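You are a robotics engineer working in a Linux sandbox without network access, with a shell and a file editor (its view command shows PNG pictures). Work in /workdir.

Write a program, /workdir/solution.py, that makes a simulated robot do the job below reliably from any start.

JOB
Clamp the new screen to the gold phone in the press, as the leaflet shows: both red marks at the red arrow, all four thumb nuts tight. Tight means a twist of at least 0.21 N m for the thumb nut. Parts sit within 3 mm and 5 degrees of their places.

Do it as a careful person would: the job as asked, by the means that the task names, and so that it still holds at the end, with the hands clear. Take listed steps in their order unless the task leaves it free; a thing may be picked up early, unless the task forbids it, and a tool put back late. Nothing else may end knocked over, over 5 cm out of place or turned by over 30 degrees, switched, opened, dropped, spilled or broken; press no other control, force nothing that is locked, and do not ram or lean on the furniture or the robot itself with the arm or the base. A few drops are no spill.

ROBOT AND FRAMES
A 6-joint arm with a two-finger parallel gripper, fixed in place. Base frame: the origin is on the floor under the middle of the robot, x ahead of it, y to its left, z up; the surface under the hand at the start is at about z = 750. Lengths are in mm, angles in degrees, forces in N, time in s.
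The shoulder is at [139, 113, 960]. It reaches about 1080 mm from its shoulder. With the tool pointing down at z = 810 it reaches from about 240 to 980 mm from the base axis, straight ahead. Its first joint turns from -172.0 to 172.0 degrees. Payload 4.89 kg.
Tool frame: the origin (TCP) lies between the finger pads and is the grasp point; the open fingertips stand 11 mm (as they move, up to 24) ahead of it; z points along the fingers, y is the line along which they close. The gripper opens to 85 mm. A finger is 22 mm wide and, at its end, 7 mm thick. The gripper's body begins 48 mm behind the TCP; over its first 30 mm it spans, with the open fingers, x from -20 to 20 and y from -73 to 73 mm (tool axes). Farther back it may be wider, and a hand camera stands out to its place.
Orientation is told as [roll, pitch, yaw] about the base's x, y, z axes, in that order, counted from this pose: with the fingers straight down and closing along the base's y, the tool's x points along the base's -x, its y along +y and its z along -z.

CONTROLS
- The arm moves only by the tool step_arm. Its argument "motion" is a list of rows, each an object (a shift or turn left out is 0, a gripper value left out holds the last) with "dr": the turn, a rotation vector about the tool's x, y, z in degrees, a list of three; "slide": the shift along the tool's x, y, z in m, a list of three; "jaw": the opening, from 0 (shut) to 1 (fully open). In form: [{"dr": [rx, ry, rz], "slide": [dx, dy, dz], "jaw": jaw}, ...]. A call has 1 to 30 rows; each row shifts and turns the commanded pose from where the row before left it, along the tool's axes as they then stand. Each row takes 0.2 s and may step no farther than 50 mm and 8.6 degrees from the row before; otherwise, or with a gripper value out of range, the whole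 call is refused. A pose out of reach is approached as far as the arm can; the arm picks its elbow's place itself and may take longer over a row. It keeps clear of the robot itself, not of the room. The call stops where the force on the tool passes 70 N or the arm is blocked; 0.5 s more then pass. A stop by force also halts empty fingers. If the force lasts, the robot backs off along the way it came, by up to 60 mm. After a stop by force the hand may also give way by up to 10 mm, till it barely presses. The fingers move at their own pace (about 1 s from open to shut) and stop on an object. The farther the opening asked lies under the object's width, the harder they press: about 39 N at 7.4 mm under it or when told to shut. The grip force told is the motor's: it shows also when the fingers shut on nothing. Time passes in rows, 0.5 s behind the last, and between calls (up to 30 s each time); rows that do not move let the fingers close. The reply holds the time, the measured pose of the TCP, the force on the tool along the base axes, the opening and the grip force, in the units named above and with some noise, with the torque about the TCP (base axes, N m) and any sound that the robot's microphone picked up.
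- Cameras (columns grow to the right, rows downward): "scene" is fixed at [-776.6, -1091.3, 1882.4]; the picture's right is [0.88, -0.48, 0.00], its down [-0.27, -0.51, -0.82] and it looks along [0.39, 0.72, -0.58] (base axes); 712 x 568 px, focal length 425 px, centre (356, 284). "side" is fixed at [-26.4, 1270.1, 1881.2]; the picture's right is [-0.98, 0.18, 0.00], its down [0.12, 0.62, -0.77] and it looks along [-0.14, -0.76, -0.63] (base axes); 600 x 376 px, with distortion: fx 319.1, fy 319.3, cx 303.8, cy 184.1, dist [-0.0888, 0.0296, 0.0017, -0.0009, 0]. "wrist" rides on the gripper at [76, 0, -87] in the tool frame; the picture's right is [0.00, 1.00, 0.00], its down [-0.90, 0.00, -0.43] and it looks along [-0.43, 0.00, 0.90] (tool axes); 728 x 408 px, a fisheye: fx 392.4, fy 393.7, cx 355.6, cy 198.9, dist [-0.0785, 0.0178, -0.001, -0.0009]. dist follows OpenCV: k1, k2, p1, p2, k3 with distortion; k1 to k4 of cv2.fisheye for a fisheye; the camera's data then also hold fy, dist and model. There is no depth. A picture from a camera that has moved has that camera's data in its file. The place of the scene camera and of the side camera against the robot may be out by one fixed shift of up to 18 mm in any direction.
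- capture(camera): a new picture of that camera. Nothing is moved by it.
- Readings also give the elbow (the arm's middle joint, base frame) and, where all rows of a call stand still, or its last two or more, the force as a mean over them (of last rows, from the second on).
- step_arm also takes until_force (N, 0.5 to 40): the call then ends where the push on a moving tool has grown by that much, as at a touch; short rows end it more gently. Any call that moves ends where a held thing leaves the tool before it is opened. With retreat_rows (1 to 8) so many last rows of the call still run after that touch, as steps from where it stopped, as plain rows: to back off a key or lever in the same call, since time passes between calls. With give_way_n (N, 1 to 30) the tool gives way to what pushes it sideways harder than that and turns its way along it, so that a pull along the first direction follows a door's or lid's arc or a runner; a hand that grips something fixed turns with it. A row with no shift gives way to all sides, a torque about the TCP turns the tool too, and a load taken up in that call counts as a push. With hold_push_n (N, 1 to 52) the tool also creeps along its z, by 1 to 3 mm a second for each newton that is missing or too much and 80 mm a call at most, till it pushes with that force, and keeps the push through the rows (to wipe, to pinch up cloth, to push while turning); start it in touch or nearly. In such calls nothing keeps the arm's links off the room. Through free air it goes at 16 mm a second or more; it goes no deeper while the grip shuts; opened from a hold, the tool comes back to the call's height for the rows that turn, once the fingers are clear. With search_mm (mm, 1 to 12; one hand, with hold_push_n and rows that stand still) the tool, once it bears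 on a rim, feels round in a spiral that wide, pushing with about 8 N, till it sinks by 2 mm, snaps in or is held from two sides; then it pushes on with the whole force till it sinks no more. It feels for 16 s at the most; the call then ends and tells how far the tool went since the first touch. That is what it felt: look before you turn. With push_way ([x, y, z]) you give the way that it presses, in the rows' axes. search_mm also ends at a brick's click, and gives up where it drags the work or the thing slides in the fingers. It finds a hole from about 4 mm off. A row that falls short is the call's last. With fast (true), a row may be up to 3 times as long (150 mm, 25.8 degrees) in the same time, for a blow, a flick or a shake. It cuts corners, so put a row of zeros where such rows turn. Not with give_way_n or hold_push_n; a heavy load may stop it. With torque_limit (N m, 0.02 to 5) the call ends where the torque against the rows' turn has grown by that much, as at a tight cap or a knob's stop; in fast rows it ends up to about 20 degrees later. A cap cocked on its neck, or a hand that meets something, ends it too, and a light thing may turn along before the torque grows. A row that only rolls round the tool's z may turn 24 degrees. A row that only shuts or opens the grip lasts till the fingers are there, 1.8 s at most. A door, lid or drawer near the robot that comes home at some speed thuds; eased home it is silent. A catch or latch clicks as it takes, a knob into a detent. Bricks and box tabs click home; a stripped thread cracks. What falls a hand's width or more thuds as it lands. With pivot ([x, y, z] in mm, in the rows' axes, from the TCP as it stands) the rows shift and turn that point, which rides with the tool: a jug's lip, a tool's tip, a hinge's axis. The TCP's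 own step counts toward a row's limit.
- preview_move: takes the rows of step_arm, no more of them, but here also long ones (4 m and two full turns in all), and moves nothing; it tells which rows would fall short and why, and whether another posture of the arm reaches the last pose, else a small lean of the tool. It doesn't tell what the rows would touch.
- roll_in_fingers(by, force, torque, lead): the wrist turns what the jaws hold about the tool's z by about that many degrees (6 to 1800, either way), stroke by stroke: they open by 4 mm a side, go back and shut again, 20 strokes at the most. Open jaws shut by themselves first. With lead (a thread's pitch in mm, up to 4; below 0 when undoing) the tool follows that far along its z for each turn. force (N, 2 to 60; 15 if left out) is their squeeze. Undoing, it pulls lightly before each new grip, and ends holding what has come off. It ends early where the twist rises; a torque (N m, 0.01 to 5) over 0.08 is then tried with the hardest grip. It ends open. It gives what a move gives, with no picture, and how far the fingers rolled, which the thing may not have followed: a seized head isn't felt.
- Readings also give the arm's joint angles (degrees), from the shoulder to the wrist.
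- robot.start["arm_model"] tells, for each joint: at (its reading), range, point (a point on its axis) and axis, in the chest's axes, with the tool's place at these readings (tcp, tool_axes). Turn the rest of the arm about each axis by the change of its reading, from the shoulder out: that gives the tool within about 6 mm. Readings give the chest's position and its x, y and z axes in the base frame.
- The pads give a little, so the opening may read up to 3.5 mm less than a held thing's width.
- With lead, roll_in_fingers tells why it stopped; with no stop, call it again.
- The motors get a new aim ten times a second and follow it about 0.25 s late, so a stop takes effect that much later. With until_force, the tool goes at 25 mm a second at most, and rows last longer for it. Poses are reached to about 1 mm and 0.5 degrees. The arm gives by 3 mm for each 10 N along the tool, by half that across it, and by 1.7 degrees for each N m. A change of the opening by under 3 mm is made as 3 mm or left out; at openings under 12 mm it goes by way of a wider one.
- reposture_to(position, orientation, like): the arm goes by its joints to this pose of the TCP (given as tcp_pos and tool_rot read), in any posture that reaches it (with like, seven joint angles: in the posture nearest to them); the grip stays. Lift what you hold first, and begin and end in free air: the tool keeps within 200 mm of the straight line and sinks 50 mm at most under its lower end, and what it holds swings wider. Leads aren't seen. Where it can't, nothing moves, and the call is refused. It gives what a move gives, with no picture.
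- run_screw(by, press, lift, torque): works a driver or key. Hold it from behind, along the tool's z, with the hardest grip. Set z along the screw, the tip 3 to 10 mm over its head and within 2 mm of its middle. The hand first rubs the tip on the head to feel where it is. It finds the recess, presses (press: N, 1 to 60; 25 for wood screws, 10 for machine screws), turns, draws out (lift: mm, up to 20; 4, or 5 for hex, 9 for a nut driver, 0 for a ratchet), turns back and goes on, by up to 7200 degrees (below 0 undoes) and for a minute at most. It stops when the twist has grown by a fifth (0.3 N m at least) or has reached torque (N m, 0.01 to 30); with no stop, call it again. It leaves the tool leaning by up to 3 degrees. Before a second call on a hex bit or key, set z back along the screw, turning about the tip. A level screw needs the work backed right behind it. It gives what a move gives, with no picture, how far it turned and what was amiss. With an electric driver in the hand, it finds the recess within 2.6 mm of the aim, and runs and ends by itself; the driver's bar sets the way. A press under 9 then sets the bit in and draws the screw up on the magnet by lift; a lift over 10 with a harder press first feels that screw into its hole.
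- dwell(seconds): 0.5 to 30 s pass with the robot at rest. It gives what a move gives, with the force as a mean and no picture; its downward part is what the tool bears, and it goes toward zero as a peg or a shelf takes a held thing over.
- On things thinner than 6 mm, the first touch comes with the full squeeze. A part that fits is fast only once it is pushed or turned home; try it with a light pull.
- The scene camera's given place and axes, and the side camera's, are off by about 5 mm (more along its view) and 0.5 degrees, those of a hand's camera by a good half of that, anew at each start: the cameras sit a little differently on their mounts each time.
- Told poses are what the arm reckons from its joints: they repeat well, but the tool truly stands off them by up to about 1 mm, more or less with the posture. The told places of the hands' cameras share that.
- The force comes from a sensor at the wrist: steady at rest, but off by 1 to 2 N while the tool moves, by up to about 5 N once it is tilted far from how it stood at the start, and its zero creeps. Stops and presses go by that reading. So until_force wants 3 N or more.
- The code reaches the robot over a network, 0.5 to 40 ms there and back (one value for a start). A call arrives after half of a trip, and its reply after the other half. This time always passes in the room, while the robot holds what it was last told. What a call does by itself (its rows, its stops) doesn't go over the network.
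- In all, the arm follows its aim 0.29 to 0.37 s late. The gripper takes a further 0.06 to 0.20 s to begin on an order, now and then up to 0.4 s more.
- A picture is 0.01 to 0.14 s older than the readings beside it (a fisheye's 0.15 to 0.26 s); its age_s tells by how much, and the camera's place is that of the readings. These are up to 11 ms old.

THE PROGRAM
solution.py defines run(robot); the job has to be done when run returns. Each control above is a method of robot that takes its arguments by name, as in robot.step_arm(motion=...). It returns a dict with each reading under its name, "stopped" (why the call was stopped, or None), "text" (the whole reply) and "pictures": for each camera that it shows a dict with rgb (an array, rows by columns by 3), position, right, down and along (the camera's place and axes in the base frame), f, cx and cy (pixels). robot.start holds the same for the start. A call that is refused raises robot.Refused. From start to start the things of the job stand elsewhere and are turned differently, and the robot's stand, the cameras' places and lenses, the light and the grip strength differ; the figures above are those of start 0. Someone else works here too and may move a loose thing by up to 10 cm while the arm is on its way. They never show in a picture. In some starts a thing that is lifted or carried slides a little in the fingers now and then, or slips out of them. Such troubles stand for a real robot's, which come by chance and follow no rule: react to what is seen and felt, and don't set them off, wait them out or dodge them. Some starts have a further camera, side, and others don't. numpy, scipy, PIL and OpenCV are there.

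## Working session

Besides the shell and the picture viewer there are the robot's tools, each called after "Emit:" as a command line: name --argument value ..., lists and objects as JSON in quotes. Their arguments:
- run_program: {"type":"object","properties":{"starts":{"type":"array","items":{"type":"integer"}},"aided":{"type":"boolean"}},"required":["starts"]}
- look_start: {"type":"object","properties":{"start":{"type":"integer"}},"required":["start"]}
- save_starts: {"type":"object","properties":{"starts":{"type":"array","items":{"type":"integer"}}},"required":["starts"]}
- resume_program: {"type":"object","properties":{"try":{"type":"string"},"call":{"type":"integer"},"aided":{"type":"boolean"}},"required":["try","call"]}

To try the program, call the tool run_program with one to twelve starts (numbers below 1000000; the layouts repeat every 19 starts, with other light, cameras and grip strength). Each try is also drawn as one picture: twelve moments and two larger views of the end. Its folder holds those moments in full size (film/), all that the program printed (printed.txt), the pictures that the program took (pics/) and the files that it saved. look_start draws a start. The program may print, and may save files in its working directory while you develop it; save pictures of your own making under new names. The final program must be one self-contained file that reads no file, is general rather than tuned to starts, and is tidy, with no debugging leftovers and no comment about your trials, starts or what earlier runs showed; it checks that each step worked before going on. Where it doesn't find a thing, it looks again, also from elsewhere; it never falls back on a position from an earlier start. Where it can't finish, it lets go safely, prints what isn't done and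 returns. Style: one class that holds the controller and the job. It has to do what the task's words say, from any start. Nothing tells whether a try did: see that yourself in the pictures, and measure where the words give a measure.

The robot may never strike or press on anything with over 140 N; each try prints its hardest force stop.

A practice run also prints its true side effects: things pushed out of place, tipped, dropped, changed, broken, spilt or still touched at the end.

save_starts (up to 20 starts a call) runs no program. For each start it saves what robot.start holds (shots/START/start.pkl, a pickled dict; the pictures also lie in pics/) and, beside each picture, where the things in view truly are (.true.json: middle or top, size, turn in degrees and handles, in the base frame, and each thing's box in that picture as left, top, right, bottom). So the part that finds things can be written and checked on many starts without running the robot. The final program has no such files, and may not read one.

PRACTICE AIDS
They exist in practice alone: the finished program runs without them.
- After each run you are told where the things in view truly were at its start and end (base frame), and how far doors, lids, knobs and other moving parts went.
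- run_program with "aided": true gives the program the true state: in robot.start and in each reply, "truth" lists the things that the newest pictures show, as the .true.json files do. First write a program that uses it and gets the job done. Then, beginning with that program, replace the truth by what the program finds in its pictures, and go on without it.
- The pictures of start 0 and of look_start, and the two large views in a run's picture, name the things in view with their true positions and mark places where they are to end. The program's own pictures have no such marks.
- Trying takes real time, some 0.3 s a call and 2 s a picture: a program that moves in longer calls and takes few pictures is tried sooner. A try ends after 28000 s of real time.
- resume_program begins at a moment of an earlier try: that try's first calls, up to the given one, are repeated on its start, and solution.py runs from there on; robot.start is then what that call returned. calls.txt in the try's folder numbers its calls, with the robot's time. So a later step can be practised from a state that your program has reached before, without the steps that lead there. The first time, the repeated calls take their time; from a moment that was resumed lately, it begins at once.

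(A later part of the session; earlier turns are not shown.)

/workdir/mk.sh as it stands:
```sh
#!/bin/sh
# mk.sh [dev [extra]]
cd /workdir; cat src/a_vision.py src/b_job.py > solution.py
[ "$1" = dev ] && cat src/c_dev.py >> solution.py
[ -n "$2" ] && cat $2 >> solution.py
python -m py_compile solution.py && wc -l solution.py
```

```bash
cd /workdir; sed -n 500,990p src/b_job.py
```

```text
    # --------------------------------------------------------------------------- handling one part

    def failures(self, tool):
        """How often a grasp much like this one has failed."""
        return sum(apart(tool, snag) < 8 and abs(tool[:3, 1] @ snag[:3, 1]) > 0.9
                   and abs(abs(tool[2, 1]) - abs(snag[2, 1])) < 0.06 for snag in self.snags)

    def flat_grasp(self, part, pose, view):
        """Tool pose across a flat part, near its middle and as square as can be, that lets the wrist set it down."""
        lean, half = np.degrees(np.arcsin(pose[2, 1])), part.size[2] / 2
        shifts, shares = (range(-45, 46, 9), (0, 0.5, 1)) if self.snags and part is not PLATE else ((0,), (0,))
        tools, costs = [], []
        for shift, share, turn in product(shifts, shares, (0, 180)):
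            slant = min(max(share * abs(lean), abs(lean) - 28), 22)
            depth = half - part.tips + part.width / 2 * np.sin(np.radians(slant))
            tool = pose @ frame((shift, 0, half), (-np.sign(lean) * slant, 0, 0)) @ hand((0, 0, -depth), turn)
            tips = transform(tool, list(product((-11, 11), (-part.opening / 2, part.opening / 2), (0,))))
            tool = tool @ frame((0, 0, min(0.0, tips[:, 2].min() - self.level - 0.5) - fingertip(part.width)))
            laying = abs(self.roll(self.place_of(part) @ between(pose, tool))) if part.period == 360 else 0
            tools.append(tool)
            costs.append(max(abs(self.roll(tool)), laying) + 2000 * (laying > ROLL_LIMIT - 2) + 4 * abs(shift)
                         + slant + 3 * min(self.strain(tool), 100) + 120 * self.failures(tool) ** 2)
        return tools[np.argmin(costs + 600 * clutter(part, pose, view, tools))]

    def ring_grasp(self, part, pose, view):
        """Tool pose on a ring that is in reach, clear of its neighbours and as square as can be."""
        floor = max(self.level, transform(pose, box(part, -2))[:, 2].min() - 1)
        tools, costs = [], []
        for spin, pitch in product(range(0, 360, 10), (0, -15, -25, -35, 15, 25, 35, 60, 75, 90, 145)):
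            deeper = 4 * (pitch > 35)
            tool = pose @ hand((0, 0, part.tips + deeper / 3), spin, pitch) @ frame((0, 0, deeper))
            lowest = tool[2, 3] - 11 * abs(tool[2, 0]) - floor
            tool = moved(tool, max(0.0, 2 - lowest) * UP) @ frame((0, 0, -fingertip(part.width)))
            if abs(tool[2, 1]) < 0.1 and tool[2, 2] < 0 and tilt(tool) < 38:
                tools.append(tool)
                costs.append(self.strain(tool) + (12 + abs(pitch) / 5) * bool(pitch) + 40 * self.failures(tool))
        if not np.isfinite(costs).any():
            return None
        return tools[np.argmin(costs + 60 * clutter(part, pose, view, tools))]

    def look_beside(self, grasp):
        self.travel(max((grasp @ frame((0, side, -105)) for side in (-65, 65)),
                        key=lambda tool: min(40, self.clearance(tool)) - self.swing(tool)[1] / 100))
        return self.look()

    def approach_flat(self, part, pose, view):
        """Measure a flat part from beside its grasp and from over it, till both agree: pose, view and grasp."""
        for _ in range(5):
            planned, view = pose, self.look_beside(self.flat_grasp(part, pose, view))
            pose = locate_flat(part, planned, view, self.level, 150)
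            if pose is None:
                break
            if apart(pose, planned) > 25:
                continue
            grasp = self.flat_grasp(part, pose, view)
            self.travel(grasp @ frame((0, 0, -85)))
            found = range_flat(part, pose, [view, self.look()], self.level)
            if found is not None:
                pose = found if tilt(found) > 3 else flat(found[:3, 3], bearing(found[:, 0]))
                grasp = self.flat_grasp(part, pose, view)
                if length(turn_of(between(grasp, self.tool))) < 15:
                    return pose, view, grasp
        return None

    def approach_ring(self, part, pose, view):
        """Measure a ring from beside its grasp and from over it, till both agree: pose, view and grasp."""
        for _ in range(5):
            planned, grasp = pose, self.ring_grasp(part, pose, view)
            if grasp is None:
                break
            view = self.look_beside(grasp)
            found = locate_ring(part, planned, [view], self.level, 150)
            if found is None:
                break
            pose = flat(found[:3, 3])
            if apart(pose, planned) > 15:
                continue
            self.travel(moved(grasp, (pose - planned)[:3, 3] * (1, 1, 0)) @ frame((0, 0, -70)))
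            found = locate_ring(part, found, [view, self.look()], self.level, 0)
            if found is not None:
                if not self.may_lie(found):
                    break
                pose = found if tilt(found) > 9 else flat(found[:3, 3])
                if tilt(between(planned, found)) < 9.5:
                    return pose, view, moved(grasp, (pose - planned)[:3, 3])
        return None

    def approach_fallen(self, part, pose):
        """Measure a ring that lies on its edge or upside down and get ready to grasp it: pose, view and grasp."""
        for _ in range(4 if part.fallen else 0):
            guess, top = pose, (*pose[:2, 3], self.level + CRUISE + 6)
            over = min((hand(top, yaw) @ frame((-55, 0, 0)) for yaw in range(0, 360, 20)), key=self.strain)
            if self.strain(over) == np.inf:
                break
            views = self.look_twice(over)
            shape, pose = locate_fallen(part, guess, views, self.level) or (None, None)
            if shape is None or not self.may_lie(pose):
                break
            if apart(pose, guess) < 15:
                for skew, turn in product((0, 12, -12), range(0, 360, shape.period or 360)):
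                    ring = flat(pose[:3, 3], bearing(pose[:, 0]) + skew + turn) @ shape.ring
                    grasp = self.ring_grasp(part, ring, views[-1])
                    if grasp is not None and not (shape.period and len(self.snags) == 2):
                        self.travel(grasp @ frame((0, 0, -70)))
                        return ring, views[-1], grasp
                if not shape.period or not self.take_by_faces(part, shape, pose):
                    break
                self.snags, (pose, _) = [], self.put_aside()
                self.jaw(part.opening)
        return None

    def take_by_faces(self, part, shape, pose):
        """Take up a ring that stands on its edge in a tight spot by its two faces; False if that fails."""
        width, _, height = shape.size
        grasp = min((pose @ hand((0, 0, height / 2), turn, pitch) @ frame((0, 0, 5 - fingertip(width)))
                     for turn, pitch in product((90, -90), (0, -15, 15, -30, 30))), key=self.strain)
        if self.strain(grasp) == np.inf:
            return False
        self.jaw(width + 12)
        self.travel(grasp @ frame((0, 0, -70)))
        return self.take(variant(part, width=width, squeeze=width - 5), pose, grasp)

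    def holding(self):
        return self.gap < self.part.width + 2.5 and self.reply['grasp_force'] > 1

    def check_grip(self, view):
        """Measure how the part sits in the fingers and blank it out of the view; False if it isn't seen there."""
        part, known = self.part, self.tool @ self.grip
        shape = variant(part, outline=part.outline * np.r_[1, self.gap / part.width if part.soft else 1, np.ones(7)])
        pose, _ = climb(shape, known, [view], 3, (0, 2, 4) if part.period else (0,))
        fit = refine(shape, pose, [view], (4, 0.5, 3, 0.3, 4, 0.5) if part.period else (3, 0.3, 0.5, 0, 1, 0))
        before, after = contrast(shape, np.array([known, fit.pose]), [view], 1.0)
        if fit.support > 0.85 or (fit.support > 0.4 and after > before + 0.08):
            self.grip = between(self.tool, fit.pose)
        hide(view, self.tool @ self.grip, box(part, 1))
        return self.holding() and max(before, after) > 0.1

    def reach_round(self, part, grasp):
        """Bring the open fingers down round a part, after a failure more narrowly; False if they are blocked."""
        if self.snags:
            self.jaw(part.width + 7)
            grasp = grasp @ frame((0, 0, 2 * (part is SCREEN)))  # so thin a part needs the tips on the bench
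        self.move(grasp @ frame((0, 0, -55)))
        if not self.feel(grasp):
            if between(self.tool, grasp)[2, 3] > 4:
                return False
            if part is not SCREEN:
                self.move(self.aim @ frame((0, 0, fingertip(self.gap) - fingertip(part.width) - 1.5)))
        return True

    def take(self, part, pose, grasp):
        """Close the fingers on a part and lift it; False if that fails."""
        if self.reach_round(part, grasp):
            self.jaw(part.squeeze)
            self.settle()
            self.part, self.grip = part, centred(between(self.tool, pose), part)
            if self.holding():
                self.move(self.aim @ frame((0, 0, -12)), 6)
                self.rise()
                self.check_grip(self.look())
            if self.holding():
                return True
            self.let_go()
        self.snags.append(grasp)
        self.rise()
        return False

    def fetch(self, part, hints):
        """Find a part, at the hinted places first, and take it up; returns how it lay."""
        approach = self.approach_flat if part.period else self.approach_ring
        for guess, view in islice(chain(hints, self.search(part)), 14):
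            pose, self.snags = guess, []
            for _ in range(7):
                self.jaw(part.opening)
                found = approach(part, pose, view) or self.approach_fallen(part, pose)
                if found is None:
                    break
                pose, view, grasp = found
                if part.period and not self.in_press(pose):
                    self.homes.setdefault(part.name, pose)
                if self.take(part, pose, grasp):
                    self.forget(part, pose)
                    self.snags = []
                    return pose
            self.forget(part, guess)
        raise RuntimeError(f'no {part.name} could be found and taken up')

    def let_go(self):
        self.jaw(self.part.width + 11)
        self.part = self.grip = None
        self.rise(CRUISE + 12)

    def tool_for(self, place):
        """The tool pose that brings the held part to a place, by its easiest turn."""
        turns = np.arange(0, 360, self.part.period or 360)
        return min((place @ flat((0, 0, 0), turn) @ np.linalg.inv(self.grip) for turn in turns),
                   key=lambda tool: abs(self.roll(tool)))

    def height_over(self, place):
        return (self.tool @ self.grip)[2, 3] - place[2, 3]

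    def line_up(self, place):
        """Bring the held part right over a place; False if it is no longer in the fingers."""
        above = moved(place, (self.part.hover + self.level - place[2, 3]) * UP)
        self.travel(self.tool_for(above))
        for _ in range(3):
            if not self.check_grip(self.look()):
                return False
            if apart(self.tool_for(above), self.tool) < 1.5:
                break
            self.move(self.tool_for(above))
        return True

    def lower(self, goal, place, play):
        """Push the held part gently toward a tool pose; True if it then stands within play of its place."""
        self.move(goal, 3, until_force=self.part.push)
        if self.part.period and self.height_over(place) > play:
            self.check_grip(self.look())
        return self.height_over(place) < play

    def nest(self, place):
        """Lower the held part between the corner guides. If caught, shift it from its raised end, else aside."""
        for aside in (0.8, -1.6, 0):
            goal = self.tool_for(moved(place, -self.part.beyond * UP))
            self.move(moved(goal, (self.tool[2, 3] - goal[2, 3]) * UP))
            if self.lower(goal, place, self.part.play):
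                return True
            if not self.holding():
                break
            pose = self.tool @ self.grip
            place = place @ frame((-np.sign(pose[2, 0]), 0, 0) if tilt(pose) > 0.6 else (0, aside, 0))
            self.move(moved(self.aim, 4 * UP))
        return False

    def slip_on(self, place):
        """Lower the held part over the studs, feeling round for the holes; False if it sticks or tips in the grip."""
        goal, play = self.tool_for(moved(place, -self.part.beyond * UP)), self.part.play
        for _ in range(3):
            if self.lower(goal, place, play) or not self.holding():
                break
            self.step([{'slide': [0, 0, 0]}] * 3, hold_push_n=4, search_mm=4)
            if 'it sank' in (self.reply['stopped'] or ''):
                play = max(play, 4)
            self.aim, goal = self.tool, moved(self.tool, min(0.0, -self.part.beyond - self.height_over(place)) * UP)
        return -3.5 < self.height_over(place) < play

    def set_down(self, place):
        """Lower the held part into its place in the press; False if it is caught on the way."""
        return self.line_up(place) and (self.nest if self.part.hover < STUD_HEIGHT else self.slip_on)(place)

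    def put_aside(self):
        """Set the held part down where it lay, a ring as upright as can be where the plate lay; place and view."""
        place = self.homes.get(self.part.name, self.homes.get(PLATE.name))
        if self.part.period:
            tool = self.tool_for(place)
        else:
            pitch = min(48.0, wrap(np.degrees(np.arctan2(self.grip[0, 2], -self.grip[2, 2])) - 60) + 60)
            tool = min((hand(place[:3, 3] + 8 * UP, yaw, pitch) @ frame((0, 0, -fingertip(self.gap)))
                        for yaw in range(0, 360, 15)), key=self.strain)
        self.travel(moved(tool, 30 * UP))
        if not self.holding():
            place = frame((*self.tool[:2, 3], self.level))
        for _ in range(3):
            if self.holding() and self.tool[2, 3] > tool[2, 3] + 6:
                self.feel(moved(tool, -6 * UP))
        self.let_go()
        return flat(place[:3, 3], bearing(place[:, 0])), self.look()

    # ------------------------------------------------------------------------------------- the job

    def lay(self):
        """Carry the held flat part to the press; True once it is down in its place, or lost."""
        part, side = self.part, 0
        for _ in range(3):
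            over = backed(self.tool_for(self.place_of(part)), self.level + CRUISE + 10)
            aside = 65 + 0.8 * part.size[1]
            self.travel(sorted((over @ frame((0, y, 0)) for y in (-aside, aside)),
                               key=lambda tool: abs(length(tool[:2, 3] - self.shoulder[:2]) - 450))[side])
            view = self.look()
            if not self.check_grip(view):
                break
            if not self.follow_press(view):
                side = 1 - side
            elif self.set_down(self.place_of(part)) or not self.holding():
                return True
        return not self.holding()

    def fit_flat(self, part):
        """Put a flat part into the press; returns its pose in the press."""
        hints = []
        for _ in range(5):
            leaning = tilt(self.fetch(part, hints)) > 3 and part is not PLATE
            if leaning or abs(self.grip[0, 3]) > 30 or not self.lay():
                hints = [self.put_aside()]
                self.find_press_again()
                continue
            self.let_go()
            views = self.look_twice(self.aim)
            if part is not PLATE:
                self.marker = (BASE, np.eye(4))
                self.follow_press(views[-1], 0)
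            place = self.place_of(part)
            pose = track(part, place, views)
            if pose is not None and seated(part, pose, place) and length(turn_of(between(place, pose))) < 3.5:
                pose = between(self.press, pose)
                return flat((*pose[:2, 3], part.seat), bearing(pose[:, 0]))
            hints = [(place, views[-1])]
        raise RuntimeError(f'the {part.name} is not in its place')

    def find_stud(self, stud):
        """Look at a stud from above and bring its place up to date."""
        for _ in range(3):
            self.travel(self.over_stud(stud))
            view = self.look()
            self.check_grip(view)
            if not self.follow_press(view):
                self.find_press_again()
            elif apart(self.over_stud(stud), self.tool) < 10:
                expected = frame(self.stud_top(stud))
                for shape in STUD_TOPS:
                    fit = refine(shape, expected, [view], (2, 2, 0, 0, 0, 0))
                    if fit.support > 0.65 and contrast(shape, fit.pose[None], [view], 0.6)[0] > 0.45:
                        self.studs[stud, :2] = between(self.press, fit.pose)[:2, 3]
                        break
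                return

    def thread(self, stud):
        """Carry the held ring to a stud; True once it is down on it, or lost."""
        self.find_stud(stud)
        return not self.holding() or self.set_down(self.place_on(self.part, stud)) or not self.holding()

    def ring_on(self, part, stud):
        """The pose of the buffer or nut on a stud; None if there is none to be seen from any side."""
        for turn in (0, 45, -45):
            views = self.look_twice(self.over_stud(stud, turn))
            if not self.follow_press(views[-1]):
                self.find_press_again()
                continue
            pose = locate_threaded(part, self.place_on(part, stud), views)
            if pose is not None:
                return pose
            self.views += views  # they may show where it has fallen
        return None

    def stud_grasp(self, part, pose):
        return self.upright(pose[:3, 3] + (part.tips + fingertip(part.width)) * UP, -90)

    def check_ring(self, part, stud):
        """The pose of the ring on a stud; None if there is none, or if it is perched there and is taken up again."""
        pose = self.ring_on(part, stud)
        place = self.place_on(part, stud)
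        if pose is None or seated(part, pose, place) or pose[2, 3] < place[2, 3] - 2:
            return pose
        self.jaw(part.opening)
        grasp = self.stud_grasp(part, pose)
        self.travel(backed(grasp, self.level + CRUISE + 25))
        self.take(part, pose, grasp)
        return None

    def fit_ring(self, part, stud):
        """Put a buffer or a nut on a stud; returns its pose there."""
        hints, self.served = [], stud
        for _ in range(8):
            if not self.part:
                self.fetch(part, hints)
            if tilt(self.grip) > 6 or abs(self.grip[0, 3]) > 4 or not self.thread(stud):
                hints = [self.put_aside()]
                continue
            self.let_go()
            hints, pose = [], self.check_ring(part, stud)
            if pose is not None:
                return pose
        raise RuntimeError(f'{part.name} {stud + 1} is not on its stud')

    def nut_on(self, stud):
        pose = self.ring_on(NUT, stud)
        if pose is None:
            raise RuntimeError(f'thumb nut {stud + 1} is no longer seen on its stud')
        return pose

    def straddle(self, nut):
        """Lower the open fingers round a nut on its stud; False if they meet something."""
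        self.jaw(NUT_FREE)
        self.travel(backed(self.stud_grasp(NUT, nut), self.level + CRUISE + 6))
        return self.feel(self.stud_grasp(NUT, nut))

    def spin(self, nut, strokes):
        """Give a loose nut so many half turns, unless it comes to bear or leaves the fingers."""
        for stroke in range(strokes if self.straddle(nut) else 0):
            if stroke:
                self.step(rolls(-180))
                self.move(self.stud_grasp(NUT, moved(nut, -stroke * PITCH / 2 * UP)))
            self.jaw(NUT.squeeze)
            free = self.step(rolls(180), torque_limit=SNUG) and self.gap > NUT.squeeze + 2
            self.jaw(NUT_FREE)
            if not free:
                break
        self.rise(CRUISE + 6)

    def fit_nut(self, stud):
        """Put a nut on a stud and spin it down till it stands just clear of its buffer."""
        nut = None
        for _ in range(7):
            if nut is None:
                nut, strokes = self.fit_ring(NUT, stud), FREE_STROKES
            self.spin(nut, strokes)
            nut = self.check_ring(NUT, stud)
            if nut is not None:
                strokes = round(FREE_STROKES + 2 * (nut[2, 3] - self.level - NUT.seat) / PITCH)
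                if strokes < 3:
                    return
                strokes = min(strokes, FREE_STROKES) - 2
        raise RuntimeError(f'thumb nut {stud + 1} does not run down its stud')

    def ease(self, stud, torque, most, opening):
        """Turn a nut by small steps till it bears a twist; the highest twist, and how far it gave on the way."""
        twist = peak = gave = turned = 0
        if self.straddle(self.nut_on(stud)):
            self.settle()
            zero = self.reply['ft_torque'][2]
            self.jaw(opening)
            while peak < torque and turned < most and not (peak > ENOUGH and twist < peak - 0.08):
                angle = 2.5 if twist > SNUG else 5
                turned += angle
                if peak < ENOUGH:
                    gave = (gave + angle) * (twist > SNUG)
                if not self.step(rolls(angle)):
                    break
                twist = self.reply['ft_torque'][2] - zero
                peak = max(peak, twist)
            self.jaw(NUT_FREE)
        self.rise(CRUISE + 6)
        return peak, gave

    def tighten(self):
        """Draw the nuts down evenly and crosswise, round by round, till none of them gives any more."""
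        loose = range(4)
        for _ in range(14):
            loose = [stud for stud in loose if self.ease(stud, SNUG, 90, NUT.squeeze)[0] < SNUG]
        for again, opening in enumerate((21, 21, 20, 0, 0, 0)):
            results = [self.ease(stud, TIGHT, 180, opening) for stud in range(4)]
            if again and all(peak > ENOUGH and gave < 12 for peak, gave in results):
                return
        raise RuntimeError('the thumb nuts are not all tight')

    def build(self):
        """Work through the leaflet, ticking off each step."""
        self.survey()
        self.phone_place = moved(self.fit_flat(PHONE), -PHONE.seat * UP)
        self.todo.remove('phone')
        self.fit_flat(SCREEN)
        self.todo.remove('screen')
        self.marker = (PAD, self.fit_flat(PAD))
        self.todo.remove('foam pad')
        self.marker = (PLATE_RIM, self.fit_flat(PLATE))
        self.todo.remove('pressure plate')
        for stud in range(4):
            self.fit_ring(BUFFER, stud)
        self.todo.remove('buffers')
        for stud in range(4):
            self.fit_nut(stud)
        self.todo.remove('thumb nuts')
        self.tighten()
        self.todo.remove('tightening')

    def withdraw(self):
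        """Set down whatever is still held and take the open hand well clear."""
        if self.part and self.holding():
            self.put_aside()
        self.jaw(max(self.gap, NUT_FREE))
        self.rise(200)

    def run(self):
        for task in (self.build, self.withdraw):
            try:
                task()
            except (RuntimeError, ValueError, self.robot.Refused) as trouble:
                print(f'Stopped: {trouble}.')
        print(f'Not done: {", ".join(self.todo)}.' if self.todo else 'The screen is clamped to the phone.')


def run(robot):
    ScreenPress(robot).run()
```

```bash
cd /workdir; ./mk.sh; awk 'length>120' solution.py | wc -l; grep -n "open(\|pickle\|truth\|debug\|dev" solution.py; ls runs/058_start84 runs/058_start84/film; ls runs/058_start92
```

```text
1378 solution.py
0
runs/058_start84:
calls.txt
film
film.png
log.pkl
looks.pkl
pics
printed.txt
solution.py
trace.txt

runs/058_start84/film:
00_0s.png
01_34s.png
02_111s.png
03_176s.png
04_273s.png
05_379s.png
06_579s.png
07_794s.png
08_977s.png
09_1141s.png
10_1408s.png
11_1596s.png
calls.txt
film
film.png
log.pkl
looks.pkl
pics
printed.txt
solution.py
trace.txt
```

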